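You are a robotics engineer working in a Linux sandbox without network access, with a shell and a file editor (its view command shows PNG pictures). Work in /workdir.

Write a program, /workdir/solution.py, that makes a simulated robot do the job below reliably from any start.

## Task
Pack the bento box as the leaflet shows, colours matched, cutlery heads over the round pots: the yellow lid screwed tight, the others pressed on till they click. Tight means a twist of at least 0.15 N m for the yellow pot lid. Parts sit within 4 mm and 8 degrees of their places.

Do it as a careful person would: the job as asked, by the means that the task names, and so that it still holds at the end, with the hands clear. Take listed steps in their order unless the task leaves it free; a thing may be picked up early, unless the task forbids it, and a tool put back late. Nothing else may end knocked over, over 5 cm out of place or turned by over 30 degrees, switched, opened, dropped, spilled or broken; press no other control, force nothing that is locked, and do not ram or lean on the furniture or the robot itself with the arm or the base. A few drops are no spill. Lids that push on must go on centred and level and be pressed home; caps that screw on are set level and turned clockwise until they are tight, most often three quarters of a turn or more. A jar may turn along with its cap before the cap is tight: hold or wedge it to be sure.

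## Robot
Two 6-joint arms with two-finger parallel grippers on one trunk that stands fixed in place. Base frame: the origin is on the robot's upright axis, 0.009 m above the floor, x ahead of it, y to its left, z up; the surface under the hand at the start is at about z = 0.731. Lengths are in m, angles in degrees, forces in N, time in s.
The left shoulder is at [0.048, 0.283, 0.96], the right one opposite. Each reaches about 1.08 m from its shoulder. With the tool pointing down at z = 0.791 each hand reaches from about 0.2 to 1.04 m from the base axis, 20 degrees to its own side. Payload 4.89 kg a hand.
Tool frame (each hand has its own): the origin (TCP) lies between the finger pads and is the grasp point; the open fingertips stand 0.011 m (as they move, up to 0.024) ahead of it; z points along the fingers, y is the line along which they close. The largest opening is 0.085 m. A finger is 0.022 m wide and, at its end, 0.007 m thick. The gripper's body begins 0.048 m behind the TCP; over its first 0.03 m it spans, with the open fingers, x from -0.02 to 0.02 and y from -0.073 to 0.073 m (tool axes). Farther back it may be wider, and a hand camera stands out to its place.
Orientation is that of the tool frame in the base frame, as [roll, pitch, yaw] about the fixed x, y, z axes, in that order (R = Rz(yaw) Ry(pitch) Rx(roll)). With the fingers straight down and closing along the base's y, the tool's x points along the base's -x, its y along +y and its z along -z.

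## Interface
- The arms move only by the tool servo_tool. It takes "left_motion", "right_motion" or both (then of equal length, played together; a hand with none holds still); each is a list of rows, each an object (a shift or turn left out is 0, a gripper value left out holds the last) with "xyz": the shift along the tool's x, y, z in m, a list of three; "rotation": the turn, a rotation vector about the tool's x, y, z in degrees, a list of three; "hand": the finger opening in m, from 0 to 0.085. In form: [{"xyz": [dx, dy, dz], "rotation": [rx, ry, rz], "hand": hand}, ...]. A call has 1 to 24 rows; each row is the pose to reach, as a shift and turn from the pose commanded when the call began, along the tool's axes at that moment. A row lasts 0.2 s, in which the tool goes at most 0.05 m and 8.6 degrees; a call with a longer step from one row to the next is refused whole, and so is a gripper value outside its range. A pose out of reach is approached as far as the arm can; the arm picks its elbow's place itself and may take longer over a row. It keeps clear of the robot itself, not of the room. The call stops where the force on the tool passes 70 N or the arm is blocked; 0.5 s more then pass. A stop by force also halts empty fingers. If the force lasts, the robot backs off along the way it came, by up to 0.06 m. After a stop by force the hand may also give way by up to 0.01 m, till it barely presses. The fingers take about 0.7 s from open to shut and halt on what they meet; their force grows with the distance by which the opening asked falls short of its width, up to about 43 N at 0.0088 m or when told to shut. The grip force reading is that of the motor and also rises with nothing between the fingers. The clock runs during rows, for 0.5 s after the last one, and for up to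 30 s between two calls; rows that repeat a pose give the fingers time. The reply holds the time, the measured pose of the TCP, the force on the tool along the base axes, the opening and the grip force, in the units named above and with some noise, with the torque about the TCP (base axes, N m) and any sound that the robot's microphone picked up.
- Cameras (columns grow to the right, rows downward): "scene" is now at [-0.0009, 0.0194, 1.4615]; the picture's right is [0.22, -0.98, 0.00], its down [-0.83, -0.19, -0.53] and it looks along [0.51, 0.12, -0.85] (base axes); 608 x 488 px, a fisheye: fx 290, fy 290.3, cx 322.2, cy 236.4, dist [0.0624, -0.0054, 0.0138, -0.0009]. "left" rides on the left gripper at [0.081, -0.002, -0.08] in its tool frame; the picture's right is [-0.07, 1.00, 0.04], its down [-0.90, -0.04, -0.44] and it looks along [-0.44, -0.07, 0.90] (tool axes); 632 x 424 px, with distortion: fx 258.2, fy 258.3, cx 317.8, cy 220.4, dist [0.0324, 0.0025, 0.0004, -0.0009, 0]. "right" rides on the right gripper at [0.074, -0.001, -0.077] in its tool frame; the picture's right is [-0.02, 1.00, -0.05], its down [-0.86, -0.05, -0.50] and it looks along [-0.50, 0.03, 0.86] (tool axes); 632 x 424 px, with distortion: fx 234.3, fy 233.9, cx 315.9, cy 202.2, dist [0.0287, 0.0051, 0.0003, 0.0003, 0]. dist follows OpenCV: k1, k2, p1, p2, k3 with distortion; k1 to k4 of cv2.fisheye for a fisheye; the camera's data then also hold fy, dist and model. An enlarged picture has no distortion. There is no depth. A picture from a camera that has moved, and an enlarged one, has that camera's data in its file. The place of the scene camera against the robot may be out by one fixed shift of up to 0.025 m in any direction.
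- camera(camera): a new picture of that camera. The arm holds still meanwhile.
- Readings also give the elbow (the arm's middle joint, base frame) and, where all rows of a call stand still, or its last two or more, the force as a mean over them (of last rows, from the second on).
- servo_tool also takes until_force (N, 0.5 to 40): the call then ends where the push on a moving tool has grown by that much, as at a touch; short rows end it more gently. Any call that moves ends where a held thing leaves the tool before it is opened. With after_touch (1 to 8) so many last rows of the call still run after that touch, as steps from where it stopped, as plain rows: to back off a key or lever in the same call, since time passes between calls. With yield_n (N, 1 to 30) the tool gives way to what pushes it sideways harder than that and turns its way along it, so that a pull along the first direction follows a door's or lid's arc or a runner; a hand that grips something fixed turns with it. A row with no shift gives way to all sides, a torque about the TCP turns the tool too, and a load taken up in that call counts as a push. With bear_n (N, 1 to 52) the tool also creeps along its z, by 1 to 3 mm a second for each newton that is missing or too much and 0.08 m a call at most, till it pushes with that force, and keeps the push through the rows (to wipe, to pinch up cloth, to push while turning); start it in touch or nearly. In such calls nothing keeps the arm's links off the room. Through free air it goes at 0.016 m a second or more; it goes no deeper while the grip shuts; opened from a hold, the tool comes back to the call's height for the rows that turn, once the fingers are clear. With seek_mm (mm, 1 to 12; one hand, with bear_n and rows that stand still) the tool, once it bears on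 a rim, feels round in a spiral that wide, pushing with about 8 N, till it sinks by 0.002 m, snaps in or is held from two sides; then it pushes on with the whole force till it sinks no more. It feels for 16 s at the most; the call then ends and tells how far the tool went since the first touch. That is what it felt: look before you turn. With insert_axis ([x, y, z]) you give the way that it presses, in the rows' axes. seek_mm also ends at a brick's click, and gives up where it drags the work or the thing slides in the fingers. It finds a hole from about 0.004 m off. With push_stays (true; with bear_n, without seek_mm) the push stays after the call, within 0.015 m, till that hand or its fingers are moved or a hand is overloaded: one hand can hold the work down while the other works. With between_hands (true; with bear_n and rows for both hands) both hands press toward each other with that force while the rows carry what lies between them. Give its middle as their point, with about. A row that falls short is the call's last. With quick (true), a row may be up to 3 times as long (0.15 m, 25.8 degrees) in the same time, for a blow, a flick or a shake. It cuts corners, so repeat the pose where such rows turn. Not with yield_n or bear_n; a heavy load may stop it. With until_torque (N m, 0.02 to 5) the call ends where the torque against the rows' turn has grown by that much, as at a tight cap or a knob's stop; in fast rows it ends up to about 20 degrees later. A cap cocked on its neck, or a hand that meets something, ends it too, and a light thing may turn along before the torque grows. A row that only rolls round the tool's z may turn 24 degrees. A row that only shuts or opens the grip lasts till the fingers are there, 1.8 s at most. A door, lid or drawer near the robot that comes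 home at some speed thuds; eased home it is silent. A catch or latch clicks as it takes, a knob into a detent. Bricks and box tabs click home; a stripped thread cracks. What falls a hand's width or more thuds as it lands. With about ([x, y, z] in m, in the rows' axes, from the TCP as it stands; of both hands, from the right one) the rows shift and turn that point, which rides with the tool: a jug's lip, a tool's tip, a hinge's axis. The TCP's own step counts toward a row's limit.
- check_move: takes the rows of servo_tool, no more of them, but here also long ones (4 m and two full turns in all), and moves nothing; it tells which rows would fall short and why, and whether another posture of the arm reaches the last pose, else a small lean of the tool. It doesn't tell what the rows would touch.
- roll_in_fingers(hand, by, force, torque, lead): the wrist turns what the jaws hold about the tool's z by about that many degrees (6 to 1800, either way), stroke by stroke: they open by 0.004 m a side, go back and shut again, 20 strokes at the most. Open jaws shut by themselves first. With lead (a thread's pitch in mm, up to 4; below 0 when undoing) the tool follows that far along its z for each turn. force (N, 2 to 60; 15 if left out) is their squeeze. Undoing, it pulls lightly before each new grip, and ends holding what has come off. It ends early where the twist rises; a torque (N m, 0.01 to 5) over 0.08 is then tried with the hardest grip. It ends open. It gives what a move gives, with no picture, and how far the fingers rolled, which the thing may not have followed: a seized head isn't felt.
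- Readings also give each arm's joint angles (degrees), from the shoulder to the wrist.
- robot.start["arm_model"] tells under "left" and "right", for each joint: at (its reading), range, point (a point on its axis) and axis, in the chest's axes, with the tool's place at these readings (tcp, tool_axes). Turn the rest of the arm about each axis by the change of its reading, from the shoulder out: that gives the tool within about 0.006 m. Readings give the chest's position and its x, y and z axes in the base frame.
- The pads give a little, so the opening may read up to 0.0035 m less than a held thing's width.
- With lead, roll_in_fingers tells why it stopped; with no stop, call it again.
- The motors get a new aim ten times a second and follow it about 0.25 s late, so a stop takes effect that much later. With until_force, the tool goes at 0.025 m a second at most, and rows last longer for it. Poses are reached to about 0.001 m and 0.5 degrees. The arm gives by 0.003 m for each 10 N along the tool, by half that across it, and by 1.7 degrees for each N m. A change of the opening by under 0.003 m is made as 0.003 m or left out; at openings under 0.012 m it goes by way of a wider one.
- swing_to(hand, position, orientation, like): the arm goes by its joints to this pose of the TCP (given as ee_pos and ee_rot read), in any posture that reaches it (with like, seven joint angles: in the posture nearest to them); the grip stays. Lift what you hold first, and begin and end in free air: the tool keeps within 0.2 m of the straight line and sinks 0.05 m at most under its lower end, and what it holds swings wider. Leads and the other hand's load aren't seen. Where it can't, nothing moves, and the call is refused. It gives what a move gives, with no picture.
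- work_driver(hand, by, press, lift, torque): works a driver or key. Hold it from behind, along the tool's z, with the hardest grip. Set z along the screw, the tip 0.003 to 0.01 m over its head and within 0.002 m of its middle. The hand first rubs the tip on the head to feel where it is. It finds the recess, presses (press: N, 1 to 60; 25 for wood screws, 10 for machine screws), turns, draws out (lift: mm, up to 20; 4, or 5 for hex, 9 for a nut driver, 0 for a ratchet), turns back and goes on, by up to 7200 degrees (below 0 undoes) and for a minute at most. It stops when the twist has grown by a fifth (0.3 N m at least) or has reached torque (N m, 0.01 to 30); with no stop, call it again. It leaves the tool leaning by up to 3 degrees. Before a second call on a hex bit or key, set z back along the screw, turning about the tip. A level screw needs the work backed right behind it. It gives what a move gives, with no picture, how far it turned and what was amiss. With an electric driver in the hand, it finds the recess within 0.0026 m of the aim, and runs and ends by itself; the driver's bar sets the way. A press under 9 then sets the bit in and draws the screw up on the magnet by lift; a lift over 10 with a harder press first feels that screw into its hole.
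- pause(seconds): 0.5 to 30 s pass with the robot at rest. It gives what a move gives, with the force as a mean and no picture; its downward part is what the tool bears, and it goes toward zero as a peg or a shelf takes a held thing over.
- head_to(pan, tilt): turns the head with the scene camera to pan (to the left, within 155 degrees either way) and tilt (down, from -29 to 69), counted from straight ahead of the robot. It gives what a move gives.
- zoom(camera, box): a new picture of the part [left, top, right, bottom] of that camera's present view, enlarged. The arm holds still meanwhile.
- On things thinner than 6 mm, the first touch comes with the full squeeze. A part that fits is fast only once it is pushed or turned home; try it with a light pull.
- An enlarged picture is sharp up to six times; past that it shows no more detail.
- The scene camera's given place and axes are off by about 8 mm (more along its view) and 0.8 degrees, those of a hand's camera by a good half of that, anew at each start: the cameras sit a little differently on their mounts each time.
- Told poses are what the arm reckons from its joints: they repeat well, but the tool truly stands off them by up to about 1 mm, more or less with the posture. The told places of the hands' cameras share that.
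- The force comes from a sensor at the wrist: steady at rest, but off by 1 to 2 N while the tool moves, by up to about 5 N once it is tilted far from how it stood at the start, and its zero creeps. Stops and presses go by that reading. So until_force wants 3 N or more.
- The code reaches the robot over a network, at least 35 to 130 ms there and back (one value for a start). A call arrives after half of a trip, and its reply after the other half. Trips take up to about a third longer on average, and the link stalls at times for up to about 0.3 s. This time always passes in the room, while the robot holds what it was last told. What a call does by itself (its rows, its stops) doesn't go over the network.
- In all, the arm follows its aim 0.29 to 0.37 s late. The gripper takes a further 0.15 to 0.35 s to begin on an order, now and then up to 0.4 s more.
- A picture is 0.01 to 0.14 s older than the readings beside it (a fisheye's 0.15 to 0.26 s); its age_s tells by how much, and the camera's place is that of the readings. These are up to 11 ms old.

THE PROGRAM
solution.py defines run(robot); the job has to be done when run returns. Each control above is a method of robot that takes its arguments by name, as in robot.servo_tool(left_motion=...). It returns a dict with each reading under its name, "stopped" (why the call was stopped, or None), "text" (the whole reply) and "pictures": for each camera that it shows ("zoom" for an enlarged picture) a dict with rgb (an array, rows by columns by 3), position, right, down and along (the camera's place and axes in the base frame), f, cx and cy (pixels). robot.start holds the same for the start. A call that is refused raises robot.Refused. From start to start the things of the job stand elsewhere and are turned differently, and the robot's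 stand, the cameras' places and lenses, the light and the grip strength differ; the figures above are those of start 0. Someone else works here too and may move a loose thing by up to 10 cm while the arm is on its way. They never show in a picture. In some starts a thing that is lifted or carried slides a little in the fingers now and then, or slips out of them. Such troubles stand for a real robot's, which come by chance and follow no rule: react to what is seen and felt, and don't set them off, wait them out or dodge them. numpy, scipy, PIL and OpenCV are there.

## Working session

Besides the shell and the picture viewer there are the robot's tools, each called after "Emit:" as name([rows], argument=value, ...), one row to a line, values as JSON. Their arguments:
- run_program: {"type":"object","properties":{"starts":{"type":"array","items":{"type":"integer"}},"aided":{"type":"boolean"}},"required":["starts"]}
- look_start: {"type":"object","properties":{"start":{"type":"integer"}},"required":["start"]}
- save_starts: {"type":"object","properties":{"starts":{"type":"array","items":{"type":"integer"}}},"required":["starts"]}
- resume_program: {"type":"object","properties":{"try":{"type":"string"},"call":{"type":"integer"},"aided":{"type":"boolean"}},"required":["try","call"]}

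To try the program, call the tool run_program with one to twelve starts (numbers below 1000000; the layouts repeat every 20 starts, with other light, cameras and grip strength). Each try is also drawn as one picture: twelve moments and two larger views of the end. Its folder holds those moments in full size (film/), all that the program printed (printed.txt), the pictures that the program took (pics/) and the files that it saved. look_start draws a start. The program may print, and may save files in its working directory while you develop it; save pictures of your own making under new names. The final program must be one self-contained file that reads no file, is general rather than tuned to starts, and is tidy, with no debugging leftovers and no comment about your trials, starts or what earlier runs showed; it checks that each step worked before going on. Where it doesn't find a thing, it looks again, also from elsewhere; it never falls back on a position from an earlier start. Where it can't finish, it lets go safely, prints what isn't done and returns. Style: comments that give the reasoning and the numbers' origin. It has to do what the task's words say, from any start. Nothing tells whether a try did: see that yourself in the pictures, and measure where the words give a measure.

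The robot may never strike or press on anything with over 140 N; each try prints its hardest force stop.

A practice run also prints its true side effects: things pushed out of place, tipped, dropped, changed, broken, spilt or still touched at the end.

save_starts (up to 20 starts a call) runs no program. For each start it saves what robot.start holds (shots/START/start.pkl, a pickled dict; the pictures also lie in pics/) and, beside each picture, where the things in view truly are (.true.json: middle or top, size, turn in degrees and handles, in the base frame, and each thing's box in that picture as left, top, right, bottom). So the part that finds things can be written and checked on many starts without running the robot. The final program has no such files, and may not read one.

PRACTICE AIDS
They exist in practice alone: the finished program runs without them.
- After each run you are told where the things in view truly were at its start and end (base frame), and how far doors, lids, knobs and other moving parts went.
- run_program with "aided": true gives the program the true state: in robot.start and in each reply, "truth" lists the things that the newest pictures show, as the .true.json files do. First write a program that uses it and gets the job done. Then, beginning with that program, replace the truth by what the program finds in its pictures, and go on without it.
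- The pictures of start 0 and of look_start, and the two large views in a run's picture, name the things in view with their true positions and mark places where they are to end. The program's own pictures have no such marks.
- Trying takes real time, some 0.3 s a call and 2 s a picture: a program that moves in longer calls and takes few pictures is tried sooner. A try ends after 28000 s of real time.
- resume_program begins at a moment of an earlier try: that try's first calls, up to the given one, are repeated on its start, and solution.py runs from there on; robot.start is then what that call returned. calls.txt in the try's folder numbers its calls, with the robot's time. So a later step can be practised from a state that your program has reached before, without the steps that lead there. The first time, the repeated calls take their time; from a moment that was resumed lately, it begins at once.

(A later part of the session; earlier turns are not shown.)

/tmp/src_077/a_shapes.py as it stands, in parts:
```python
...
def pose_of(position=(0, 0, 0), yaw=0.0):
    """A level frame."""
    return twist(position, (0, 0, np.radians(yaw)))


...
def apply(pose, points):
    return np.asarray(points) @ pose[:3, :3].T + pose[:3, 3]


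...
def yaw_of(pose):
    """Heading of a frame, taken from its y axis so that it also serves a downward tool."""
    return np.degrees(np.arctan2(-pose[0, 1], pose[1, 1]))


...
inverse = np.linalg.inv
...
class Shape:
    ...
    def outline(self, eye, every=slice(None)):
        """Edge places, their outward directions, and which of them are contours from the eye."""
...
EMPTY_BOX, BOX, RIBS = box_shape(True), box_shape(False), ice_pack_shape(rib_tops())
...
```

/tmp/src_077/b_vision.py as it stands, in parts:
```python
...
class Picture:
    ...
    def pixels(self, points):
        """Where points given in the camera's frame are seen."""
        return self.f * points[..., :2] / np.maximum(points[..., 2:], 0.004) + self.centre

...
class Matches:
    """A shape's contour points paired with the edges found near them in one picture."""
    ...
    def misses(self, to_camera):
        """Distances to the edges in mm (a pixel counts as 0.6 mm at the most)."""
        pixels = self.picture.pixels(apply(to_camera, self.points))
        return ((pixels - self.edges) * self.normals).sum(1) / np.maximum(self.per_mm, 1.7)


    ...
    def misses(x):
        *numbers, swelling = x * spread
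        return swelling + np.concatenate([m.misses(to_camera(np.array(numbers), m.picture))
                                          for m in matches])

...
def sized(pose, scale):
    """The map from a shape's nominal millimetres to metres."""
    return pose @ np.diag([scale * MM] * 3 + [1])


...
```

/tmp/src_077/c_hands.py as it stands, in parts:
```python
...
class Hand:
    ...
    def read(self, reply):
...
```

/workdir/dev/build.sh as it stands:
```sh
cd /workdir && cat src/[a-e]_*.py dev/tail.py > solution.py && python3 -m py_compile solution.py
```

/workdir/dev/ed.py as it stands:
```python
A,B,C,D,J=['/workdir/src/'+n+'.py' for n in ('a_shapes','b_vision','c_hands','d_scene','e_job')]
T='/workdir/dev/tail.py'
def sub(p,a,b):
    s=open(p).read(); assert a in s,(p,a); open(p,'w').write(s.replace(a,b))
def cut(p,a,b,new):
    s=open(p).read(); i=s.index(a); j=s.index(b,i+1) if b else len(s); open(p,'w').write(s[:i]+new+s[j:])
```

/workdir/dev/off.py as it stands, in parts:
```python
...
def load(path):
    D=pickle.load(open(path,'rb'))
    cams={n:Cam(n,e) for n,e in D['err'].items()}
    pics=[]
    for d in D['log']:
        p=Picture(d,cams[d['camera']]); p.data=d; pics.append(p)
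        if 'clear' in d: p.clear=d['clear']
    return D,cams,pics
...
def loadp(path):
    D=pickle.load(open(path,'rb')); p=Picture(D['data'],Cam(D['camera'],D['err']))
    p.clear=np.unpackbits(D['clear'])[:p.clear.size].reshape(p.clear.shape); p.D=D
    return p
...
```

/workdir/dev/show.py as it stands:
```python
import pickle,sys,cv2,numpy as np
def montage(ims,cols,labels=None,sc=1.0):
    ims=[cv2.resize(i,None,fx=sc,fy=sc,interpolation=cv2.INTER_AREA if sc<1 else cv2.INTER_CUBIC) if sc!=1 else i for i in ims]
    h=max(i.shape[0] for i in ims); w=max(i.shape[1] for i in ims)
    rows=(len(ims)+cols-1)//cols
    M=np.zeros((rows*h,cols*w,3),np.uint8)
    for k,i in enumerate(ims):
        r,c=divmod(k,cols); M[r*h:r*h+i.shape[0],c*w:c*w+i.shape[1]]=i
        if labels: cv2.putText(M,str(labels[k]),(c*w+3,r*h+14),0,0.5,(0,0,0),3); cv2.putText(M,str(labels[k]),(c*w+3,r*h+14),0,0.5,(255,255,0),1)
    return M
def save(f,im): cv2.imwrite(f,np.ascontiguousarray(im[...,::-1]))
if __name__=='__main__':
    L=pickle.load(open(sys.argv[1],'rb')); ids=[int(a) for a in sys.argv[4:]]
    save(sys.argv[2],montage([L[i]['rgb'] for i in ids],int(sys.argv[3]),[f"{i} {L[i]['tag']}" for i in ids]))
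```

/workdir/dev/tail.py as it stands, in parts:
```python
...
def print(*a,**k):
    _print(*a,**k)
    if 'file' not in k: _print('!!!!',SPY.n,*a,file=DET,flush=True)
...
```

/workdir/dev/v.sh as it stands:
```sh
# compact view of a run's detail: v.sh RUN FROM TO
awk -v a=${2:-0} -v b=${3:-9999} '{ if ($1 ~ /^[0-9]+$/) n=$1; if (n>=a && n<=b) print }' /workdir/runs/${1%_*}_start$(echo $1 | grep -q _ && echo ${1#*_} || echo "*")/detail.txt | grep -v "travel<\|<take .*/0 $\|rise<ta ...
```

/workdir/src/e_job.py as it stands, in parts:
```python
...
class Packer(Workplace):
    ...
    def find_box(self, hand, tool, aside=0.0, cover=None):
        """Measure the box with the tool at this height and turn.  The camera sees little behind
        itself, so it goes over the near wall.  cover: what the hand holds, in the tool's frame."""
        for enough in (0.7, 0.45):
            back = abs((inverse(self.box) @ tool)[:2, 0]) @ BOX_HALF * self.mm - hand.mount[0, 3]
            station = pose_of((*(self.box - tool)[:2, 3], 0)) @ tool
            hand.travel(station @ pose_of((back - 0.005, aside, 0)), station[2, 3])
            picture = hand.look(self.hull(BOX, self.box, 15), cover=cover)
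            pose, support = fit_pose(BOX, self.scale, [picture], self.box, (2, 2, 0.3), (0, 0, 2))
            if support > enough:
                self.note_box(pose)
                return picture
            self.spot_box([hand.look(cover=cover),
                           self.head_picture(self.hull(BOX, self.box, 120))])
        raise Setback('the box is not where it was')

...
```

```bash
cd /workdir && ls runs/077_start235/dbg | grep -E '^(55|56|57|58)' | tr '\n' ' '; cat > /tmp/t1.py <<'E'
exec(open('/workdir/dev/off.py').read())
S=pickle.load(open('/workdir/runs/077_start235/state/565.pkl','rb'))
print(type(S), S.keys() if isinstance(S,dict) else '')
E
OMP_NUM_THREADS=1 python3 /tmp/t1.py; sed -n 1,200p dev/tail.py
```

```text
559.jpg 559.pkl 560.jpg 560.pkl 561.jpg 561.pkl 563.jpg 563.pkl 565.jpg 565.pkl 567.jpg 567.pkl 569.jpg 569.pkl 572.jpg 572.pkl 578.jpg 578.pkl 579.jpg 579.pkl 580.jpg 580.pkl 582.jpg 582.pkl 583.jpg 583.pkl 584.jpg 584.pkl <class 'dict'> dict_keys(['d', 'start', 'err'])


# ------------------------------------------------------------------ development wrapper
import pickle, time, os, traceback, json
CFG={}
DET=open('detail.txt','w')
def det(*a): print(*a,file=DET,flush=True)
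def f1(v,n=1): return '['+' '.join('%.*f'%(n,x) for x in np.ravel(v))+']'
class Spy:
    def __init__(s,robot): s.r=robot; s.n=0; s.start=robot.start; s.Refused=robot.Refused; s.truth=None
    def __getattr__(s,name):
        if name.startswith('__'): raise AttributeError(name)
        def call(**kw):
            rep=getattr(s.r,name)(**kw); s.n+=1
            if rep.get('truth'): s.truth=rep['truth']
            if name=='swing_to': det(s.n,'swing',kw['hand'],f1(kw['position'],3),'like',f1(kw['like'],0),'got',f1(rep[kw['hand']+'_joint angles'],0),rep['stopped'])
            if name=='servo_tool':
                side='left' if 'left_motion' in kw else 'right'; rows=kw[side+'_motion']
                import inspect as I
                who='<'.join(f.function for f in I.stack(0)[2:8] if f.function not in ('follow','play','send','pack_one','pack','run','w','<module>','_run_code','_run_module_as_main'))
                extra=[l for l in rep['text'].split('\n') if not l.startswith(('clock','left_','right_','chest','head pan','left joints','right joints'))]
                det(s.n,side[0],who,len(rows),{k:v for k,v in kw.items() if 'motion' not in k} or '','p',f1(np.array(rep[side+'_ee_pos'])*1000),f1(rep[side+'_ee_rot']),'F',f1(rep[side+'_wrist_force']),'T',f1(rep[side+'_wrist_torque'],2),'w %.1f/%.0f'%(rep[side+'_gripper_width']*1000,rep[side+'_finger_force']),' | '.join(l[:18] if 'as much as was asked' in l else l[:CFG.get('txt',200)] for l in extra))
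            return rep
        return call
SPY=None; PICS=[]
_pi=Picture.__init__
def pi(self,data,camera):
    _pi(self,data,camera); self.n=SPY.n; self.data=data; self.fits=[]; self.truth=SPY.truth; PICS.append(self)
    flush(6)
Picture.__init__=pi
def flush(keep):
    os.makedirs('dbg',exist_ok=True)
    while len(PICS)>keep:
        p=PICS.pop(0)
        im=p.data['rgb'].copy(); im[p.clear==0]=im[p.clear==0]*0.7+30
        best={}
        for name,shape,scale,pose,sup in p.fits:
            if sup>=best.get(name,(0,0,0,0.3))[3]: best[name]=(shape,scale,pose,sup)
        for k,(name,(shape,scale,pose,sup)) in enumerate(best.items()):
            T=inverse(p.pose)@sized(pose,scale); pts,ac,c=shape.outline(inverse(T)[:3,3])
            for u,v in p.pixels(apply(T,pts[c])):
                if abs(u)<5000 and abs(v)<5000: cv2.circle(im,(int(u*16),int(v*16)),18,(255,0,255),-1,cv2.LINE_AA,4)
            cv2.putText(im,'%s %.2f'%(name,sup),(3,30+14*k),0,0.45,(255,255,0),1)
        cv2.imwrite('dbg/%03d.jpg'%p.n,im[...,::-1])
        pickle.dump(dict(data=p.data,clear=np.packbits(p.clear),camera=p.camera.name,err=p.camera.error,truth=p.truth,fits=[(n,sc,po,su) for n,sh,sc,po,su in p.fits]),open('dbg/%03d.pkl'%p.n,'wb'))
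_fp=fit_pose
def fit_pose(shape,scale,pictures,pose,shift,turn,*a,**k):
    r=_fp(shape,scale,pictures,pose,shift,turn,*a,**k)
    name=next((n for n,s in list(SHAPES.items())+[('box',BOX),('ribs',RIBS)] if s.patches is shape.patches),getattr(shape,'name','other'))
    for p in pictures: p.fits.append((name,shape,scale,r[0],r[1]))
    import sys
    f=sys._getframe(1); who=f.f_code.co_name
    if who=='fit_standing': who=f.f_back.f_code.co_name
    if who=='fit': who='search' if f.f_back.f_code.co_name=='search' or f.f_back.f_back.f_code.co_name=='search' else 'held'
    if who not in('search','fit_askew'):
        d=inverse(pose)@r[0]
        det('   ',pictures[0].n,'fit',who,name,'%.2f'%r[1],'d',f1(d[:3,3]*1000),f1(turn_between(pose,r[0])),'at',f1(r[0][:3,3]*1000),'%.1f'%yaw_of(r[0]))
    return r
_se=search
def search(shape,scale,picture,*a,**k):
    r=_se(shape,scale,picture,*a,**k)
    if picture.camera.name!='scene' and shape is not DOTS and r and r[0][0]>0.3:
        det('   ',picture.n,'search',next((n for n,s in SHAPES.items() if s is shape),'other'),f1([q for q,_ in r],2),f1(r[0][1][:3,3]*1000),'%.1f'%yaw_of(r[0][1]))
    return r
_fa=fit_askew
def fit_askew(shape,scale,picture,pose):
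    r=_fa(shape,scale,picture,pose)
    if r[0]>0.55: det('   ',picture.n,'askew',next(n for n,s in SHAPES.items() if s is shape),'%.2f'%r[0],f1(r[1][:3,3]*1000),'tilt %.0f'%tilt_of(r[1]))
    return r
def wrapm(cls,name,fn):
    o=getattr(cls,name)
    def w(self,*a,**k):
        r=o(self,*a,**k); fn(self,r,*a); return r
    setattr(cls,name,w)
def state(w):
    os.makedirs('state',exist_ok=True)
    d={k:v for k,v in w.__dict__.items() if k not in('robot','hands','head')}
    pickle.dump(dict(d=d,start=SPY.start,err=[c.error for c in (w.head,w.hands[0].camera,w.hands[1].camera)]),open('state/%d.pkl'%SPY.n,'wb'))
wrapm(Packer,'approach',lambda w,r:det('== approach',r[0],f1(r[1][:3,3]*1000),'%.1f'%yaw_of(r[1]),'merit %.1f'%(r[2][0]*1000),'room %.1f'%(1000*w.room(r[2][2],r[2][3],r[1]))))
wrapm(Packer,'lower',lambda w,r,hand,goal,*a:det('== lower',hand.holding,r,'off',f1(1000*apply(inverse(goal),hand.position)),f1(turn_between(goal,hand.pose))))
wrapm(Packer,'free_place',lambda w,r,*a:det('== free',f1(r[:3,3]*1000),'%.0f'%yaw_of(r)))
wrapm(Packer,'lean_on',lambda w,r,hand,name,yaw:det('== lean',name,'%.1f'%(1000*r)))
TN={'spoon':'travel spoon','fork':'travel fork','green lid':'green tub lid','brown lid':'brown tub lid','red lid':'red pot lid','yellow lid':'yellow pot lid','box lid':'bento lid'}
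def truly(name,near):
    c=[t for t in SPY.truth or [] if t['name']==TN.get(name,name)]
    return min(c,key=lambda t:np.linalg.norm(np.array(t['centre'])-near)) if c else None
def sh(w,r,hand,name,held):
    mid=(0,0,{'box lid':18.1}.get(name,SHAPES[name].height/2)*w.mm)
    a,b=apply(held,mid),apply(r,mid); t=truly(name,hand.position)
    det('== held',name,'seen',f1(1000*(b-a)),'tilt %.1f'%tilt_of(hand.pose@r),*(('true',f1(1000*(apply(inverse(hand.pose),t['centre'])-a)),t['tilt']) if t else ()))
wrapm(Packer,'sight_held',sh)
_print=print
def print(*a,**k):
    _print(*a,**k)
    if 'file' not in k: _print('!!!!',SPY.n,*a,file=DET,flush=True)
def done(w,r): state(w); det('==== state',SPY.n,'left',w.to_do[:1],'cpu %.0f'%time.process_time())
wrapm(Packer,'pack_one',done); wrapm(Packer,'set_up',done)
def run(robot):
    global SPY
    SPY=Spy(robot)
    resumed=robot.start.get('clock',1)>0
    if resumed:
        CFG.update(json.load(open('/workdir/dev/cfg.json'))); S=pickle.load(open(CFG['state'],'rb')); SPY.start=S['start']; n0=int(os.path.basename(CFG['state'])[:-4])
    w=Packer(SPY)
    try:
        if resumed:
            w.__dict__.update(S['d'])
            for c,e in zip((w.head,w.hands[0].camera,w.hands[1].camera),S['err']): c.error=e
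            SPY.n=n0; rep=SPY.pause(seconds=0.5)
            for h in w.hands: h.read(rep)
        else:
            w.set_up()
            det('leaflet',f1(w.leaflet[:2,3]*1000),yaw_of(w.leaflet),w.leaflet_half)
            det('scale %.4f table %.4f'%(w.scale,w.table),'; '.join('%s %s %d'%(n,f1(p[:2,3]*1000,0),yaw_of(p)) for n,p in w.loose))
        if resumed and CFG.get('exec'): exec(open(CFG['exec']).read(),dict(globals(),w=w))
        elif not os.path.exists('/workdir/dev/setup_only'): w.pack()
        for h in w.hands: w.park(h)
    except Setback as e:
        print('gave up:',e)
        for h in w.hands: h.look()
    except Exception:
        det(traceback.format_exc()); print(traceback.format_exc()[-120:])
    finally:
        flush(0); print('left:',w.to_do,'calls',SPY.n,'cpu %.0f'%time.process_time())
```

```bash
cd /workdir && cat > /tmp/t1.py <<'E'
exec(open('/workdir/dev/off.py').read())
S=pickle.load(open('/workdir/runs/077_start235/state/565.pkl','rb'))['d']
ims=[]
for n in (559,563,578,582):
    p=loadp('/workdir/runs/077_start235/dbg/%d.pkl'%n)
    im=(p.rgb*255).astype(np.uint8).copy()
    im[p.clear==0]=im[p.clear==0]*0.6+40
    T=inverse(p.pose)@sized(S['box'],S['scale'])
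    m=Matches(BOX,p,T,3.0)
    pts,ac,c=BOX.outline(inverse(T)[:3,3])
    for u,v in p.pixels(apply(T,pts[c])):
        if abs(u)<5000 and abs(v)<5000: cv2.circle(im,(int(u*16),int(v*16)),14,(255,0,255),-1,cv2.LINE_AA,4)
    for u,v in m.edges: cv2.circle(im,(int(u*16),int(v*16)),14,(255,255,0),-1,cv2.LINE_AA,4)
    print(n,len(m.expected),len(m.edges),np.round(m.misses(T),1))
    ims.append(im)
save('/tmp/m.png',montage(ims,2))
print(S['leaflet'][:2,3],yaw_of(S['leaflet']))
E
OMP_NUM_THREADS=1 python3 /tmp/t1.py; cat dev/show.py
```

```text
559 171 120 [-4.4 -3.3 -2.8 -2.8 -3.1 -3.3 -0.3 -0.3 -0.3 -0.3 -0.2 -0.2 -0.3 -0.3
 -0.2 -0.3 -0.3 -0.3 -0.3 -0.3 -0.3 -0.3 -0.3 -0.3 -0.3 -0.3 -0.3 -0.3
 -0.3 -0.2 -0.3 -0.2 -0.2 -0.3 -0.2 -0.3 -0.3 -0.4 -0.3 -0.3 -0.2 -0.1
 -0.1 -0.  -0.1 -0.1 -0.1 -0.1 -0.  -0.1 -0.1 -0.1 -0.1 -0.1 -0.1 -0.1
 -0.1 -0.1 -0.2 -0.1 -0.2 -0.1 -0.1 -0.1 -0.1 -0.2 -0.1 -0.1 -0.2 -0.1
 -0.2 -0.2 -0.1 -0.2 -0.1 -0.2 -0.2 -0.1 -0.1 -1.2 -0.1 -0.1 -0.1 -0.2
 -0.1 -0.2 -0.2 -0.1 -0.1 -0.1 -0.2 -0.2 -0.2 -0.2 -0.1 -0.1  0.2 -0.1
 -0.   0.   0.   0.   0.   0.  -0.2 -0.1 -0.2 -0.4 -0.4 -0.4 -0.3 -0.3
 -0.3 -0.3 -0.3 -0.3 -0.3 -0.3 -0.4 -3.6]
563 170 118 [-4.4 -3.3 -2.9 -2.9 -3.1 -3.6 -0.2 -0.2 -0.2 -0.2 -0.2 -0.2 -0.3 -0.2
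 -0.2 -0.3 -0.2 -0.3 -0.3 -0.3 -0.2 -0.3 -0.3 -0.3 -0.3 -0.3 -0.3 -0.3
 -0.3 -0.2 -0.3 -0.2 -0.2 -0.2 -0.2 -0.2 -0.3 -0.2 -0.3 -0.3 -0.2 -0.1
 -0.1 -0.1 -0.1 -0.1 -0.1 -0.  -0.1 -0.1 -0.1 -0.2 -0.1 -0.1 -0.1 -0.1
 -0.1 -0.1 -0.2 -0.1 -0.1 -0.2 -0.1 -0.2 -0.2 -0.1 -0.2 -0.2 -0.2 -0.2
 -0.2 -0.2 -0.2 -0.2 -0.2 -0.2 -0.2 -0.1 -0.2 -1.1 -0.1 -0.2 -0.2 -0.3
 -0.3 -0.3 -0.2 -0.2 -0.3 -0.3 -0.2 -0.3 -0.3 -0.3 -0.3 -0.3 -0.3 -0.2
 -0.1 -0.1 -0.1 -0.1 -0.1 -0.2 -0.2 -0.2 -0.5 -0.5 -0.4 -0.4 -0.4 -0.4
 -0.3 -0.3 -0.4 -0.4 -0.4 -0.4]
578 49 29 [-2.4 -2.6 -2.8 -3.  -3.1 -3.3 -3.5 -2.2 -0.1 -0.1 -0.2 -0.1 -0.1 -0.1
 -0.1 -0.1 -0.2 -0.1 -0.1 -0.1 -0.1 -0.1 -0.2 -0.1 -0.2 -0.1 -0.2 -0.2
 -0.2]
582 48 29 [-2.4 -2.6 -2.8 -3.  -3.2 -3.3 -3.5 -2.8 -0.1 -0.1 -0.  -0.1 -0.1 -0.
 -0.  -0.1 -0.1 -0.  -0.  -0.1 -0.1 -0.1 -0.1 -0.  -0.1 -0.2 -0.1 -0.2
 -0.1]
[0.79731891 0.04926198] -10.0
import pickle,sys,cv2,numpy as np
def montage(ims,cols,labels=None,sc=1.0):
    ims=[cv2.resize(i,None,fx=sc,fy=sc,interpolation=cv2.INTER_AREA if sc<1 else cv2.INTER_CUBIC) if sc!=1 else i for i in ims]
    h=max(i.shape[0] for i in ims); w=max(i.shape[1] for i in ims)
    rows=(len(ims)+cols-1)//cols
    M=np.zeros((rows*h,cols*w,3),np.uint8)
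    for k,i in enumerate(ims):
        r,c=divmod(k,cols); M[r*h:r*h+i.shape[0],c*w:c*w+i.shape[1]]=i
        if labels: cv2.putText(M,str(labels[k]),(c*w+3,r*h+14),0,0.5,(0,0,0),3); cv2.putText(M,str(labels[k]),(c*w+3,r*h+14),0,0.5,(255,255,0),1)
    return M
def save(f,im): cv2.imwrite(f,np.ascontiguousarray(im[...,::-1]))
if __name__=='__main__':
    L=pickle.load(open(sys.argv[1],'rb')); ids=[int(a) for a in sys.argv[4:]]
    save(sys.argv[2],montage([L[i]['rgb'] for i in ids],int(sys.argv[3]),[f"{i} {L[i]['tag']}" for i in ids]))
```

View /tmp/m.png

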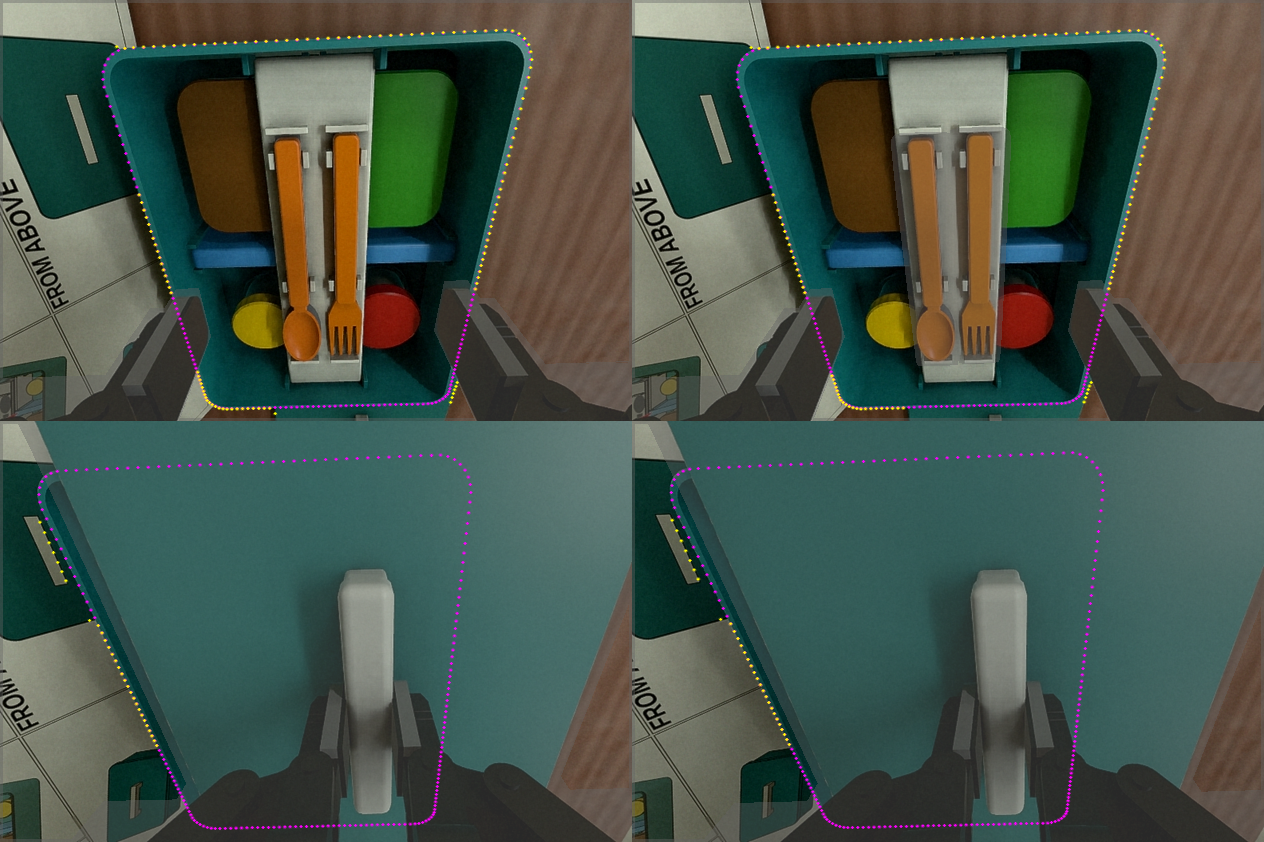

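```bash
cd /workdir && python3 - <<'E'
exec(open('/workdir/dev/ed.py').read())
sub(J,'''        itself, so it goes over the near wall.  cover: what the hand holds, in the tool's frame."""
        for enough in (0.7, 0.45):
''','''        itself, so it goes over the near wall.  cover: what the hand holds, in the tool's frame.
        Before the leaflet's teal drawings a rim does not show, so both sides are tried."""
        for enough, side in ((0.7, aside), (0.45, -aside), (0.45, aside)):
''')
sub(J,"pose_of((back - 0.005, aside, 0))","pose_of((back - 0.005, side, 0))")
E
sh dev/build.sh; echo '{"state":"/workdir/runs/077_start235/state/565.pkl"}' > dev/cfg.json
```

```text
(no output)
```

Emit:
resume_program(try="077_start235", call=565)

```text
start 235: the program ran to its end; ended at 1091 s after 35 calls; force stops 0; side effects: none; picture: runs/078_start235/film.png
truly, at the start (base frame, m): bento box middle [0.645, 0.052, 0.772], turned 83.0 degrees; ice pack middle [0.413, 0.005, 0.757], turned 128.0 degrees; divider middle [0.398, -0.168, 0.762], turned -86.0 degrees; divider middle [0.361, -0.171, 0.762], turned -86.0 degrees; lettuce tub middle [0.558, -0.218, 0.754], turned 81.0 degrees; mince tub middle [0.513, -0.323, 0.754], turned 19.0 degrees; salsa pot middle [0.634, -0.113, 0.754], turned -5.0 degrees; dressing pot middle [0.521, -0.113, 0.754], turned -144.0 degrees; travel fork middle [0.396, 0.225, 0.739], turned -86.0 degrees; travel spoon middle [0.492, 0.502, 0.739], turned 10.0 degrees; cutlery rest middle [0.504, 0.336, 0.741], turned -102.0 degrees; green tub lid middle [0.684, -0.399, 0.74], turned 75.0 degrees; brown tub lid middle [0.322, -0.37, 0.74], turned -54.0 degrees; red pot lid middle [0.711, -0.241, 0.74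], turned -42.0 degrees; yellow pot lid middle [0.501, -0.422, 0.74], turned -98.0 degrees; bento lid middle [0.681, 0.332, 0.753], turned -100.0 degrees
truly, at the end (base frame, m): bento box middle [0.681, 0.052, 0.772], turned 83.0 degrees; ice pack middle [0.68, 0.052, 0.761], turned 82.0 degrees; salsa pot middle [0.644, 0.118, 0.758], turned -72.0 degrees; dressing pot middle [0.734, 0.108, 0.758], turned -157.0 degrees; travel spoon middle [0.696, 0.051, 0.797], turned 83.0 degrees; cutlery rest middle [0.681, 0.052, 0.791], turned 83.0 degrees; red pot lid middle [0.644, 0.118, 0.776], turned -50.0 degrees; bento lid middle [0.681, 0.052, 0.82], turned -97.0 degrees
left: [] calls 600 cpu 2
```

```bash
cd /workdir && grep -E '^(==|!!!!|scale)|fit (take|inspect)|search divider' runs/077_start239/detail.txt | cut -c1-150 | sed -n 1,130p
```

```text
==== state 52 left [['ice pack']] cpu 55
scale 1.0071 table 0.7378 lettuce tub [672 -99] 61; green lid [449 -361] 40; ice pack [373 -43] 97; mince tub [385 -485] 167; box lid [621 330] 111; r
== approach ice pack [369.5 -40.9 737.8] 96.5 merit 7.2 room 9.0
    59 fit take ice pack 0.80 d [-0.2 0.3 0.0] [0.0 0.0 -0.0] at [369.2 -41.2 737.8] 96.5
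    56 fit take ice pack 0.85 d [0.1 -0.1 0.0] [0.0 0.0 0.0] at [369.3 -41.1 737.9] 96.5
== held ice pack seen [1.0 -0.3 -0.1] tilt 0.6
== lower ice pack True off [-0.2 0.3 -0.2] [-0.1 0.2 0.1]
    80 fit inspect ice pack 0.88 d [0.2 -0.0 0.0] [0.0 0.0 -0.0] at [534.2 -32.8 741.9] -26.4
==== state 80 left [['divider', 'divider']] cpu 56
    82 search divider [0.75 0.75 0.72 0.66 0.38 0.07] [600.8 -225.4 743.4] 105.2
    84 search divider [0.75 0.75 0.75 0.61 0.40 0.06] [600.5 -224.7 743.4] 105.2
== approach divider [600.5 -224.7 743.4] 105.2 merit 8.3 room 19.5
    87 fit take divider 0.88 d [0.1 0.0 0.0] [0.0 0.0 0.0] at [600.5 -224.7 743.4] 105.3
    84 fit take divider 0.82 d [-4.8 -0.3 -4.4] [0.0 0.0 -0.2] at [602.0 -229.3 739.0] 105.1
== held divider seen [0.2 0.2 15.3] tilt 0.3
== lower divider False off [-0.4 -1.0 -49.2] [-0.1 0.3 -0.3]
== held divider seen [-0.0 0.3 0.4] tilt 0.2
== lower divider False off [-2.8 0.8 -46.0] [-0.2 -0.2 0.2]
== held divider seen [-0.1 -0.5 -1.1] tilt 0.1
== lower divider False off [-4.0 0.8 -15.9] [-1.6 8.1 0.7]
== lower divider True off [-0.1 -0.1 -13.1] [-0.1 -0.3 -0.1]
!!!! 154 the divider does not go in; trying again
    158 search divider [1.00 0.81 0.53 0.38 0.32] [640.3 -229.9 744.0] 105.2
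    160 search divider [1.00 1.00 1.00 0.49 0.43] [639.9 -227.9 742.8] 105.2
== approach divider [639.9 -228.0 743.4] 105.2 merit 8.3 room 12.9
    163 fit take divider 1.00 d [0.6 0.2 0.0] [0.0 0.0 -0.1] at [639.6 -227.4 743.4] 105.1
    160 fit take divider 1.00 d [-0.7 -0.1 -1.2] [0.0 0.0 0.2] at [639.8 -228.1 742.1] 105.3
== held divider seen [-0.0 -0.4 1.0] tilt 0.1
== lower divider True off [0.0 0.0 -0.5] [-0.0 0.1 0.3]
    183 fit inspect divider 0.74 d [0.8 0.2 0.0] [0.0 0.0 -0.3] at [504.8 -90.8 741.9] -116.9
==== state 183 left [['divider']] cpu 57
    185 search divider [0.69 0.69 0.53 0.32 0.30 0.12] [608.3 -227.2 738.6] 105.2
    187 search divider [0.57 0.57 0.57 0.40 0.28 0.10] [605.2 -227.5 738.8] 109.4
    189 search divider [0.69 0.67 0.64 0.40 0.39 0.33] [608.8 -227.5 738.1] 105.3
    191 search divider [0.59 0.59 0.59 0.32 0.28 0.24] [605.3 -227.8 738.7] 109.2
!!!! 191 the divider is not where it was seen; trying again
    200 search divider [0.54 0.41 0.40 0.37 0.29 0.27] [809.2 -723.8 743.6] 38.2
    203 search divider [0.70 0.67 0.67 0.47 0.38 0.27] [698.4 -726.1 743.4] 2.3
    206 search divider [0.75 0.72 0.72 0.53 0.34 0.15] [592.1 -714.8 743.4] 2.4
    208 search divider [0.37 0.34 0.24 0.24 0.22 0.18] [571.7 -722.2 743.2] 160.8
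    209 search divider [0.63 0.63 0.62 0.60 0.60 0.58] [684.1 -705.8 743.4] 3.0
!!!! 209 the divider is not where it was seen; trying again
    220 search divider [0.55 0.55 0.55 0.29 0.24 0.22] [263.9 -440.8 743.4] 108.8
!!!! 222 the divider is not where it was seen; trying again
    230 search divider [0.74 0.72 0.72 0.61 0.34 0.17] [606.1 -229.3 743.4] 106.9
    232 search divider [0.51 0.51 0.50 0.45 0.31 0.24] [608.3 -229.9 743.4] 105.2
    234 search divider [0.66 0.66 0.63 0.53 0.38 0.18] [605.5 -229.1 736.8] 108.6
== approach divider [605.5 -229.2 736.9] 108.6 merit 8.3 room 9.2
    237 fit take divider 0.56 d [-2.0 -2.7 0.0] [0.0 0.0 -1.6] at [608.7 -230.3 736.9] 106.9
    234 fit take divider 0.51 d [2.7 -0.2 2.4] [0.0 0.0 -1.6] at [608.1 -227.6 739.3] 105.4
== held divider seen [0.1 0.4 15.3] tilt 0.1
== lower divider False off [-0.1 -0.9 -23.2] [-0.1 0.0 -0.0]
== held divider seen [-0.1 0.3 -0.0] tilt 0.1
== lower divider False off [-2.4 0.1 -20.9] [0.1 0.1 0.0]
== held divider seen [-0.0 0.1 -0.0] tilt 0.4
== lower divider False off [-2.3 3.3 21.2] [0.0 -1.0 -0.1]
== lower divider True off [-0.0 0.3 -0.6] [0.3 -0.1 0.3]
!!!! 308 the divider does not go in; trying again
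    312 search divider [1.00 0.75 0.75 0.53 0.50 0.15] [607.8 -228.1 736.4] 108.2
    314 search divider [1.00 1.00 0.75 0.46 0.39 0.19] [607.4 -228.3 737.2] 108.2
== approach divider [607.4 -228.2 736.9] 108.2 merit 8.3 room 9.2
    317 fit take divider 0.90 d [-1.8 -0.5 0.0] [0.0 0.0 -0.3] at [608.5 -229.8 736.9] 107.9
    314 fit take divider 0.73 d [-1.7 0.2 -1.6] [0.0 0.0 0.1] at [608.9 -231.4 735.4] 108.0
== held divider seen [1.2 0.2 0.1] tilt 0.2
== lower divider False off [-0.1 -1.5 -36.3] [-0.0 0.0 -0.3]
== held divider seen [3.9 -0.8 -0.2] tilt 0.4
== lower divider False off [1.5 0.0 5.1] [0.0 -0.2 -0.0]
== held divider seen [0.2 0.1 -1.3] tilt 0.4
== lower divider False off [-1.5 0.7 6.4] [0.2 -0.3 0.6]
== lower divider True off [0.2 0.2 -0.4] [0.2 -0.3 -0.1]
!!!! 375 the divider does not go in; trying again
    379 search divider [0.97 0.75 0.71 0.50 0.29 0.17] [607.8 -227.3 737.2] 108.4
    381 search divider [1.00 0.75 0.69 0.49 0.42 0.19] [608.1 -227.9 737.1] 108.4
== approach divider [608.1 -227.9 736.9] 108.4 merit 8.3 room 9.2
    384 fit take divider 0.90 d [-1.9 -0.1 0.0] [0.0 0.0 -0.2] at [608.8 -229.7 736.9] 108.2
    381 fit take divider 0.79 d [-1.0 0.0 -1.0] [0.0 0.0 0.2] at [609.1 -230.7 735.9] 108.3
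== held divider seen [0.1 0.5 13.4] tilt 0.2
== lower divider False off [-0.3 -0.8 -24.2] [0.1 0.2 0.1]
== held divider seen [2.3 -0.4 0.1] tilt 0.2
== lower divider False off [0.3 1.1 18.3] [-0.1 -0.2 0.1]
== held divider seen [0.1 0.4 2.6] tilt 0.2
== lower divider False off [-1.0 -0.0 21.9] [-0.1 -0.1 -0.5]
== lower divider True off [-0.1 0.6 -13.5] [-0.0 0.1 -0.0]
!!!! 437 the divider does not go in; trying again
    445 search divider [0.75 0.75 0.75 0.42 0.40 0.14] [608.0 -227.2 743.4] 108.6
    447 search divider [0.82 0.76 0.75 0.68 0.65 0.39] [610.4 -234.7 744.3] 108.7
    449 search divider [0.75 0.75 0.75 0.57 0.55 0.10] [607.6 -227.2 743.4] 108.6
    451 search divider [0.75 0.75 0.75 0.66 0.59 0.40] [607.7 -227.2 743.4] 108.6
== approach divider [607.7 -227.2 743.4] 108.6 merit 8.3 room 28.6
    454 fit take divider 0.88 d [0.5 0.2 0.0] [0.0 0.0 0.2] at [607.4 -226.7 743.4] 108.8
    451 fit take divider 0.88 d [-6.4 -0.4 -5.7] [0.0 0.0 -0.4] at [609.9 -232.7 737.7] 108.4
== held divider seen [4.3 -0.3 0.9] tilt 0.5
== lower divider False off [-1.1 -0.7 -37.6] [0.4 0.0 -0.1]
== held divider seen [-0.0 -0.1 -0.0] tilt 0.0
== lower divider False off [-0.6 -0.4 4.8] [-0.0 0.0 0.0]
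== held divider seen [0.0 0.3 0.1] tilt 0.0
== lower divider False off [-0.3 -0.0 4.5] [-0.0 0.0 0.0]
== lower divider True off [0.3 0.2 0.1] [-0.1 -0.1 0.3]
!!!! 502 the divider does not go in; trying again
    506 search divider [1.00 1.00 0.75 0.49 0.38 0.05] [609.3 -230.4 737.9] 108.7
    508 search divider [1.00 1.00 0.75 0.59 0.49 0.09] [609.7 -231.1 737.7] 108.7
== approach divider [609.7 -231.1 737.7] 108.7 merit 8.3 room 11.4
    511 fit take divider 0.97 d [-1.3 0.1 0.0] [0.0 0.0 -0.3] at [610.0 -232.3 737.7] 108.4
    508 fit take divider 0.74 d [-3.1 -0.2 -2.8] [0.0 0.0 0.1] at [611.1 -235.2 734.8] 108.6
== held divider seen [4.3 -0.4 0.7] tilt 0.3
== lower divider False off [-0.2 1.5 4.9] [0.1 0.2 0.0]
== held divider seen [-0.1 -0.0 1.2] tilt 0.2
== lower divider False off [-0.1 -0.2 4.7] [0.0 -0.0 0.2]
== held divider seen [0.0 -0.0 0.7] tilt 0.2
== lower divider False off [-0.0 0.1 4.9] [0.1 0.2 0.3]
== lower divider True off [0.5 0.6 -12.9] [0.0 -0.0 -0.0]
!!!! 557 the divider does not go in; trying again
    561 search divider [0.75 0.75 0.53 0.44 0.36 0.27] [613.9 -227.3 737.5] 108.7
    563 search divider [0.66 0.61 0.51 0.50 0.24 0.19] [616.1 -235.8 737.9] 108.5
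    565 search divider [0.63 0.61 0.61 0.48 0.42 0.29] [610.6 -227.9 738.1] 112.3
    567 search divider [0.69 0.69 0.51 0.41 0.38 0.33] [614.3 -227.9 737.4] 108.6
!!!! 567 the divider is not where it was seen; trying again
    575 search divider [0.66 0.61 0.59 0.40 0.22 0.12] [439.6 29.4 741.9] 90.8
    575 search divider [0.32 0.32 0.30 0.30 0.28 0.15] [460.7 -143.1 772.1] 52.7
    575 search divider [0.30 0.29 0.26 0.26 0.22 0.20] [462.4 -140.0 780.2] 51.4
    575 search divider [0.47 0.34 0.25 0.23 0.23 0.14] [459.7 -139.1 786.2] 56.1
    575 search divider [0.31 0.27 0.25 0.25 0.21 0.09] [461.9 -135.3 794.1] 53.6
    577 search divider [0.38 0.38 0.38 0.25 0.22 0.19] [307.4 -193.9 743.4] 174.5
    579 search divider [0.64 0.62 0.62 0.51 0.39 0.34] [797.2 -117.2 743.2] 168.0
    581 search divider [0.59 0.59 0.57 0.48 0.36 0.30] [788.7 158.5 743.4] 34.0
    583 search divider [0.85 0.85 0.83 0.52 0.25 0.11] [612.5 -224.8 743.2] 106.6
    585 search divider [0.80 0.80 0.80 0.67 0.44 0.42] [611.9 -224.6 743.2] 108.6
    587 search divider [0.85 0.85 0.85 0.63 0.56 0.38] [610.5 -225.3 743.3] 108.6
    589 search divider [0.60 0.60 0.57 0.54 0.53 0.53] [360.0 -504.2 743.4] 168.6
    591 search divider [0.47 0.41 0.39 0.37 0.28 0.26] [512.8 -687.4 743.4] 26.5
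```

```bash
cd /workdir && grep -E 'fit find_box' runs/078_start235/detail.txt | cut -c1-120; ls runs/077_start239/dbg | grep jpg | sed -n 30,60p | tr '\n' ' '; W=170 sh dev/v.sh 077_239 84 154 | cut -c1-190 | grep -v 'fit held'
```

```text
    579 fit find_box box 0.45 d [-0.0 -0.3 0.0] [0.0 0.0 -0.0] at [681.1 52.6 733.7] 82.7
    583 fit find_box box 1.00 d [-0.9 -0.6 -0.0] [0.0 0.0 -0.5] at [680.4 52.6 733.7] 82.6
084.jpg 087.jpg 093.jpg 094.jpg 108.jpg 109.jpg 139.jpg 140.jpg 158.jpg 160.jpg 163.jpg 169.jpg 170.jpg 175.jpg 181.jpg 183.jpg 185.jpg 187.jpg 189.jpg 191.jpg 195.jpg 196.jpg 197.jpg 199.jpg 200.jpg 202.jpg 203.jpg 205.jpg 206.jpg 208.jpg 209.jpg  84 search divider [0.75 0.75 0.75 0.61 0.40 0.06] [600.5 -224.7 743.4] 105.2
== approach divider [600.5 -224.7 743.4] 105.2 merit 8.3 room 19.5
 87 fit take divider 0.88 d [0.1 0.0 0.0] [0.0 0.0 0.0] at [600.5 -224.7 743.4] 105.3
 84 fit take divider 0.82 d [-4.8 -0.3 -4.4] [0.0 0.0 -0.2] at [602.0 -229.3 739.0] 105.1
89 r fingers<grips<take 2 p [601.7 -229.6 789.8] [180.0 0.0 105.4] F [0.1 0.2 -0.3] T [-0.02 0.00 0.02] w 4.1/40 
90 r move<rise<lift 5 p [601.5 -229.5 810.1] [180.0 0.0 105.4] F [0.1 -0.2 -0.3] T [0.05 0.01 0.01] w 4.1/40 
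91 r move<lift<bring_in 7 p [601.9 -229.5 884.0] [180.0 0.0 105.4] F [0.0 0.6 -1.0] T [-0.07 0.00 0.02] w 4.1/40 
 93 fit find_box box 0.97 d [0.1 0.2 0.0] [0.0 0.0 -0.0] at [534.1 -32.9 737.9] -116.5
 93 fit remeasure ribs 0.97 d [-0.3 0.0 0.0] [0.0 0.0 -0.2] at [534.0 -32.8 741.9] -26.6
== held divider seen [0.2 0.2 15.3] tilt 0.3
95 r move<set_in<bring_in 4 p [509.0 -85.4 899.3] [-179.8 0.0 -116.9] F [-0.3 -0.2 -0.7] T [0.05 -0.04 0.02] w 4.1/40 
96 r feel<lower 5 p [508.6 -85.6 879.9] [-179.8 0.0 -116.4] F [-0.6 0.1 0.3] T [-0.01 -0.09 0.02] w 4.1/40 
97 r feel<set_down<lower 24 p [507.8 -85.5 857.2] [-179.8 -0.3 -116.4] F [-0.2 -0.2 0.0] T [0.04 -0.03 0.01] w 4.1/40 stopped in row 19 
98 r move<lower 3 p [508.0 -85.9 860.6] [179.7 0.1 -115.6] F [0.0 -0.3 -1.1] T [0.05 0.00 0.00] w 4.1/40 
99 r feel<set_down<lower 24 p [507.8 -85.6 857.3] [179.8 0.0 -115.6] F [0.1 -0.3 0.8] T [-0.03 0.02 0.01] w 4.1/39 stopped in row 6 (
100 r move<lower 3 p [508.8 -85.7 861.1] [179.8 0.1 -116.6] F [-0.7 -0.2 -1.0] T [0.02 -0.10 0.00] w 4.1/40 
101 r feel<set_down<lower 24 p [508.8 -85.8 857.3] [179.8 -0.2 -116.6] F [-1.2 -0.1 0.0] T [0.02 -0.16 0.02] w 4.1/40 stopped in row 6 (
102 r move<lower 3 p [507.3 -85.4 861.3] [179.8 -0.2 -116.2] F [0.0 0.0 -0.4] T [0.03 -0.01 0.01] w 4.1/40 
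103 r feel<set_down<lower 24 p [507.4 -85.3 857.0] [179.8 -0.3 -116.1] F [0.0 -0.5 1.6] T [0.05 -0.03 0.02] w 4.1/40 stopped in row 6 (
104 r move<lower 3 p [509.2 -85.6 861.4] [179.8 -0.2 -116.2] F [0.0 -0.2 -0.7] T [0.03 0.00 0.00] w 4.1/39 
105 r feel<set_down<lower 24 p [509.3 -85.6 857.1] [179.8 -0.3 -116.1] F [0.6 0.4 -0.3] T [-0.09 0.05 0.02] w 4.1/40 stopped in row 6 (
== lower divider False off [-0.4 -1.0 -49.2] [-0.1 0.3 -0.3]
106 r move<set_in<bring_in 7 p [507.9 -85.6 898.8] [179.9 -0.1 -116.7] F [0.1 0.2 -1.2] T [-0.02 -0.01 -0.01] w 4.1/39 
 108 fit find_box box 0.97 d [-0.1 -0.0 0.1] [0.0 0.0 0.0] at [534.1 -32.8 737.9] -116.4
 108 fit remeasure ribs 0.94 d [-0.0 0.0 0.0] [0.0 0.0 0.6] at [534.0 -32.8 741.9] -26.0
== held divider seen [-0.0 0.3 0.4] tilt 0.2
110 r move<set_in<bring_in 4 p [507.9 -85.3 899.5] [179.8 0.2 -116.7] F [-0.3 0.0 -0.6] T [0.02 -0.05 0.02] w 4.1/40 
111 r feel<lower 5 p [508.6 -85.7 880.0] [179.8 0.2 -116.2] F [-0.4 -0.4 -0.3] T [0.06 -0.08 0.02] w 4.1/40 
112 r feel<set_down<lower 24 p [508.6 -85.0 856.7] [179.8 0.2 -116.2] F [0.2 0.3 0.4] T [0.07 -0.09 0.03] w 4.1/40 stopped in row 18 
113 r move<lower 3 p [508.3 -85.7 860.7] [179.8 0.2 -116.2] F [-0.2 0.0 -0.1] T [0.02 -0.04 0.01] w 4.1/40 
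114 r feel<set_down<lower 24 p [508.0 -85.5 857.2] [179.8 0.1 -116.2] F [0.6 -0.1 1.4] T [-0.03 0.02 0.04] w 4.1/40 stopped in row 6 (
115 r move<lower 3 p [508.1 -85.6 860.9] [179.8 0.1 -116.7] F [-0.5 -0.8 -0.4] T [0.12 -0.08 0.02] w 4.1/40 
116 r feel<set_down<lower 24 p [509.1 -86.0 857.4] [179.8 0.1 -116.7] F [0.4 -0.3 -0.1] T [0.05 0.03 0.00] w 4.1/39 stopped in row 6 (
117 r move<lower 3 p [508.0 -85.9 861.1] [179.8 0.1 -116.7] F [-0.2 -0.3 -1.0] T [0.05 -0.02 0.01] w 4.1/40 
118 r feel<set_down<lower 24 p [507.8 -86.0 857.2] [179.8 0.1 -116.7] F [0.4 0.2 0.6] T [-0.03 0.05 0.01] w 4.1/40 stopped in row 5 (
119 r move<lower 3 p [509.0 -86.3 861.2] [179.8 0.2 -116.2] F [-0.4 -0.2 -0.7] T [0.03 -0.06 0.01] w 4.1/40 
120 r feel<set_down<lower 24 p [509.8 -86.3 856.9] [179.8 -0.2 -116.3] F [-0.6 0.0 0.1] T [-0.02 -0.09 0.01] w 4.1/39 stopped in row 6 (
121 r move<lower 3 p [507.4 -86.9 861.1] [179.8 -0.2 -116.3] F [-0.5 0.2 -0.6] T [-0.02 -0.09 0.01] w 4.1/40 
122 r feel<set_down<lower 24 p [507.2 -87.0 857.1] [179.8 -0.2 -116.3] F [-0.2 0.0 1.2] T [-0.06 -0.03 0.03] w 4.1/40 stopped in row 6 (
123 r move<lower 3 p [509.1 -84.1 861.3] [179.8 -0.2 -116.3] F [0.0 -0.7 -0.6] T [0.10 -0.01 0.00] w 4.1/40 
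124 r feel<set_down<lower 24 p [509.2 -83.6 855.4] [-179.7 0.0 -116.3] F [0.5 -0.2 1.3] T [0.13 -0.01 0.03] w 4.1/40 stopped in row 7 (
125 r move<lower 3 p [507.4 -86.6 859.8] [-179.8 0.0 -116.3] F [0.3 -0.2 -1.0] T [0.04 0.03 0.00] w 4.1/40 
126 r feel<set_down<lower 24 p [507.4 -86.6 856.9] [-179.7 -0.1 -116.3] F [0.4 -0.1 1.0] T [0.00 0.03 0.01] w 4.1/39 stopped in row 5 (
127 r move<lower 3 p [509.9 -84.8 861.5] [179.8 -0.1 -116.3] F [-0.4 -0.7 -1.1] T [0.12 -0.06 0.01] w 4.1/39 
128 r feel<set_down<lower 24 p [510.1 -84.6 855.7] [179.8 -0.2 -116.3] F [0.6 -0.3 0.4] T [0.12 -0.01 0.03] w 4.1/40 stopped in row 6 (
129 r move<lower 3 p [508.1 -87.5 859.4] [179.8 -0.2 -116.3] F [-0.1 -0.5 -0.5] T [0.07 -0.03 0.00] w 4.1/40 
130 r feel<set_down<lower 24 p [508.4 -87.4 857.0] [179.8 -0.3 -116.3] F [0.5 -0.4 0.8] T [0.05 0.04 0.02] w 4.1/40 stopped in row 5 (
131 r move<lower 3 p [508.0 -84.0 860.8] [179.7 0.3 -116.7] F [0.2 -0.4 -0.4] T [0.06 0.01 0.00] w 4.1/40 
132 r feel<set_down<lower 24 p [508.3 -83.6 855.2] [179.7 0.1 -116.6] F [0.5 0.4 1.0] T [0.04 -0.04 0.01] w 4.1/40 stopped in row 7 (
133 r move<lower 3 p [507.5 -87.9 859.5] [179.7 0.1 -116.6] F [-0.4 -0.2 0.1] T [0.05 -0.07 0.01] w 4.1/39 
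134 r feel<set_down<lower 24 p [507.4 -88.1 857.3] [179.7 0.0 -116.6] F [-0.1 0.0 1.4] T [-0.04 -0.02 0.03] w 4.1/40 stopped in row 5 (
135 r move<lower 3 p [509.2 -83.0 861.4] [179.7 0.1 -116.6] F [-0.3 -1.2 -1.1] T [0.17 -0.07 0.00] w 4.1/40 
136 r feel<set_down<lower 24 p [509.2 -82.8 854.3] [179.7 0.2 -116.6] F [0.4 0.2 0.2] T [0.12 -0.09 0.02] w 4.1/40 stopped in row 7 (
== lower divider False off [-2.8 0.8 -46.0] [-0.2 -0.2 0.2]
137 r move<set_in<bring_in 8 p [508.1 -85.5 899.9] [179.7 0.1 -116.6] F [-0.1 -0.5 -1.4] T [0.09 -0.03 0.01] w 4.1/40 
 139 fit find_box box 0.98 d [-0.0 0.2 0.1] [0.0 0.0 -0.0] at [534.3 -32.9 738.0] -116.5
 139 fit remeasure ribs 1.00 d [0.0 0.0 0.0] [0.0 0.0 -0.2] at [534.2 -32.8 741.9] -26.3
== held divider seen [-0.1 -0.5 -1.1] tilt 0.1
141 r move<set_in<bring_in 4 p [507.9 -85.1 898.7] [-179.7 -0.1 -116.6] F [-0.4 -0.7 -0.7] T [0.10 -0.06 0.02] w 4.1/40 
142 r feel<lower 5 p [507.9 -85.1 879.0] [179.6 0.2 -116.6] F [-0.5 -0.1 0.2] T [0.01 -0.10 0.00] w 4.1/40 
143 r feel<set_down<lower 24 p [508.2 -84.9 856.4] [179.6 0.2 -116.5] F [0.3 -0.5 0.2] T [0.22 -0.10 0.04] w 4.1/40 stopped in row 18 
144 r bear<lower<set_in<bring_in 8 {'bear_n': 8, 'seek_mm': 4} p [509.4 -81.6 823.2] [178.2 -8.1 -117.0] F [-1.0 -0.3 0.3] T [0.03 -0.18 0.06] w 4.1/40 the right tool wen
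== lower divider False off [-4.0 0.8 -15.9] [-1.6 8.1 0.7]
145 r move<set_in<bring_in 12 p [507.9 -85.4 898.6] [179.6 -0.2 -116.4] F [0.2 -0.3 -0.3] T [0.05 0.01 0.00] w 4.1/40 
146 r fingers<grips<set_aside<bring_in 2 p [507.9 -85.4 898.5] [179.6 -0.2 -116.4] F [0.2 -0.5 -0.5] T [0.09 0.01 0.00] w 4.1/40 
148 r move<put_down<set_aside 2 p [601.8 -229.6 884.6] [179.7 -0.2 105.5] F [-0.5 -0.3 -0.8] T [0.06 -0.09 0.02] w 4.1/40 
149 r feel<lower 6 p [602.1 -229.4 861.2] [179.7 -0.2 105.5] F [-0.3 -0.7 -0.4] T [0.09 -0.06 0.02] w 4.1/40 
150 r feel<set_down<lower 24 p [602.0 -229.2 825.4] [180.0 0.2 105.5] F [-0.2 0.2 0.4] T [-0.01 -0.04 0.02] w 4.1/39 
151 r feel<set_down<lower 24 p [601.6 -229.7 802.9] [179.9 0.3 105.5] F [0.5 0.2 1.4] T [-0.10 -0.01 0.03] w 4.1/40 stopped in row 18 
== lower divider True off [-0.1 -0.1 -13.1] [-0.1 -0.3 -0.1]
152 r fingers<let_go<set_aside<bring_in 2 p [601.5 -229.8 802.9] [179.7 -0.2 105.5] F [0.0 0.2 -0.1] T [-0.02 -0.02 0.01] w 13.9/0 
153 r move<withdraw<let_go 5 p [601.5 -229.6 818.0] [179.7 -0.2 105.5] F [0.2 -0.6 -0.1] T [0.10 0.00 0.01] w 13.9/0 
154 r move<rise<withdraw 4 p [601.6 -229.7 853.4] [179.7 -0.2 105.5] F [0.2 -0.1 -0.2] T [0.04 0.03 0.00] w 13.9/0 
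!!!! 154 the divider does not go in; trying again
```

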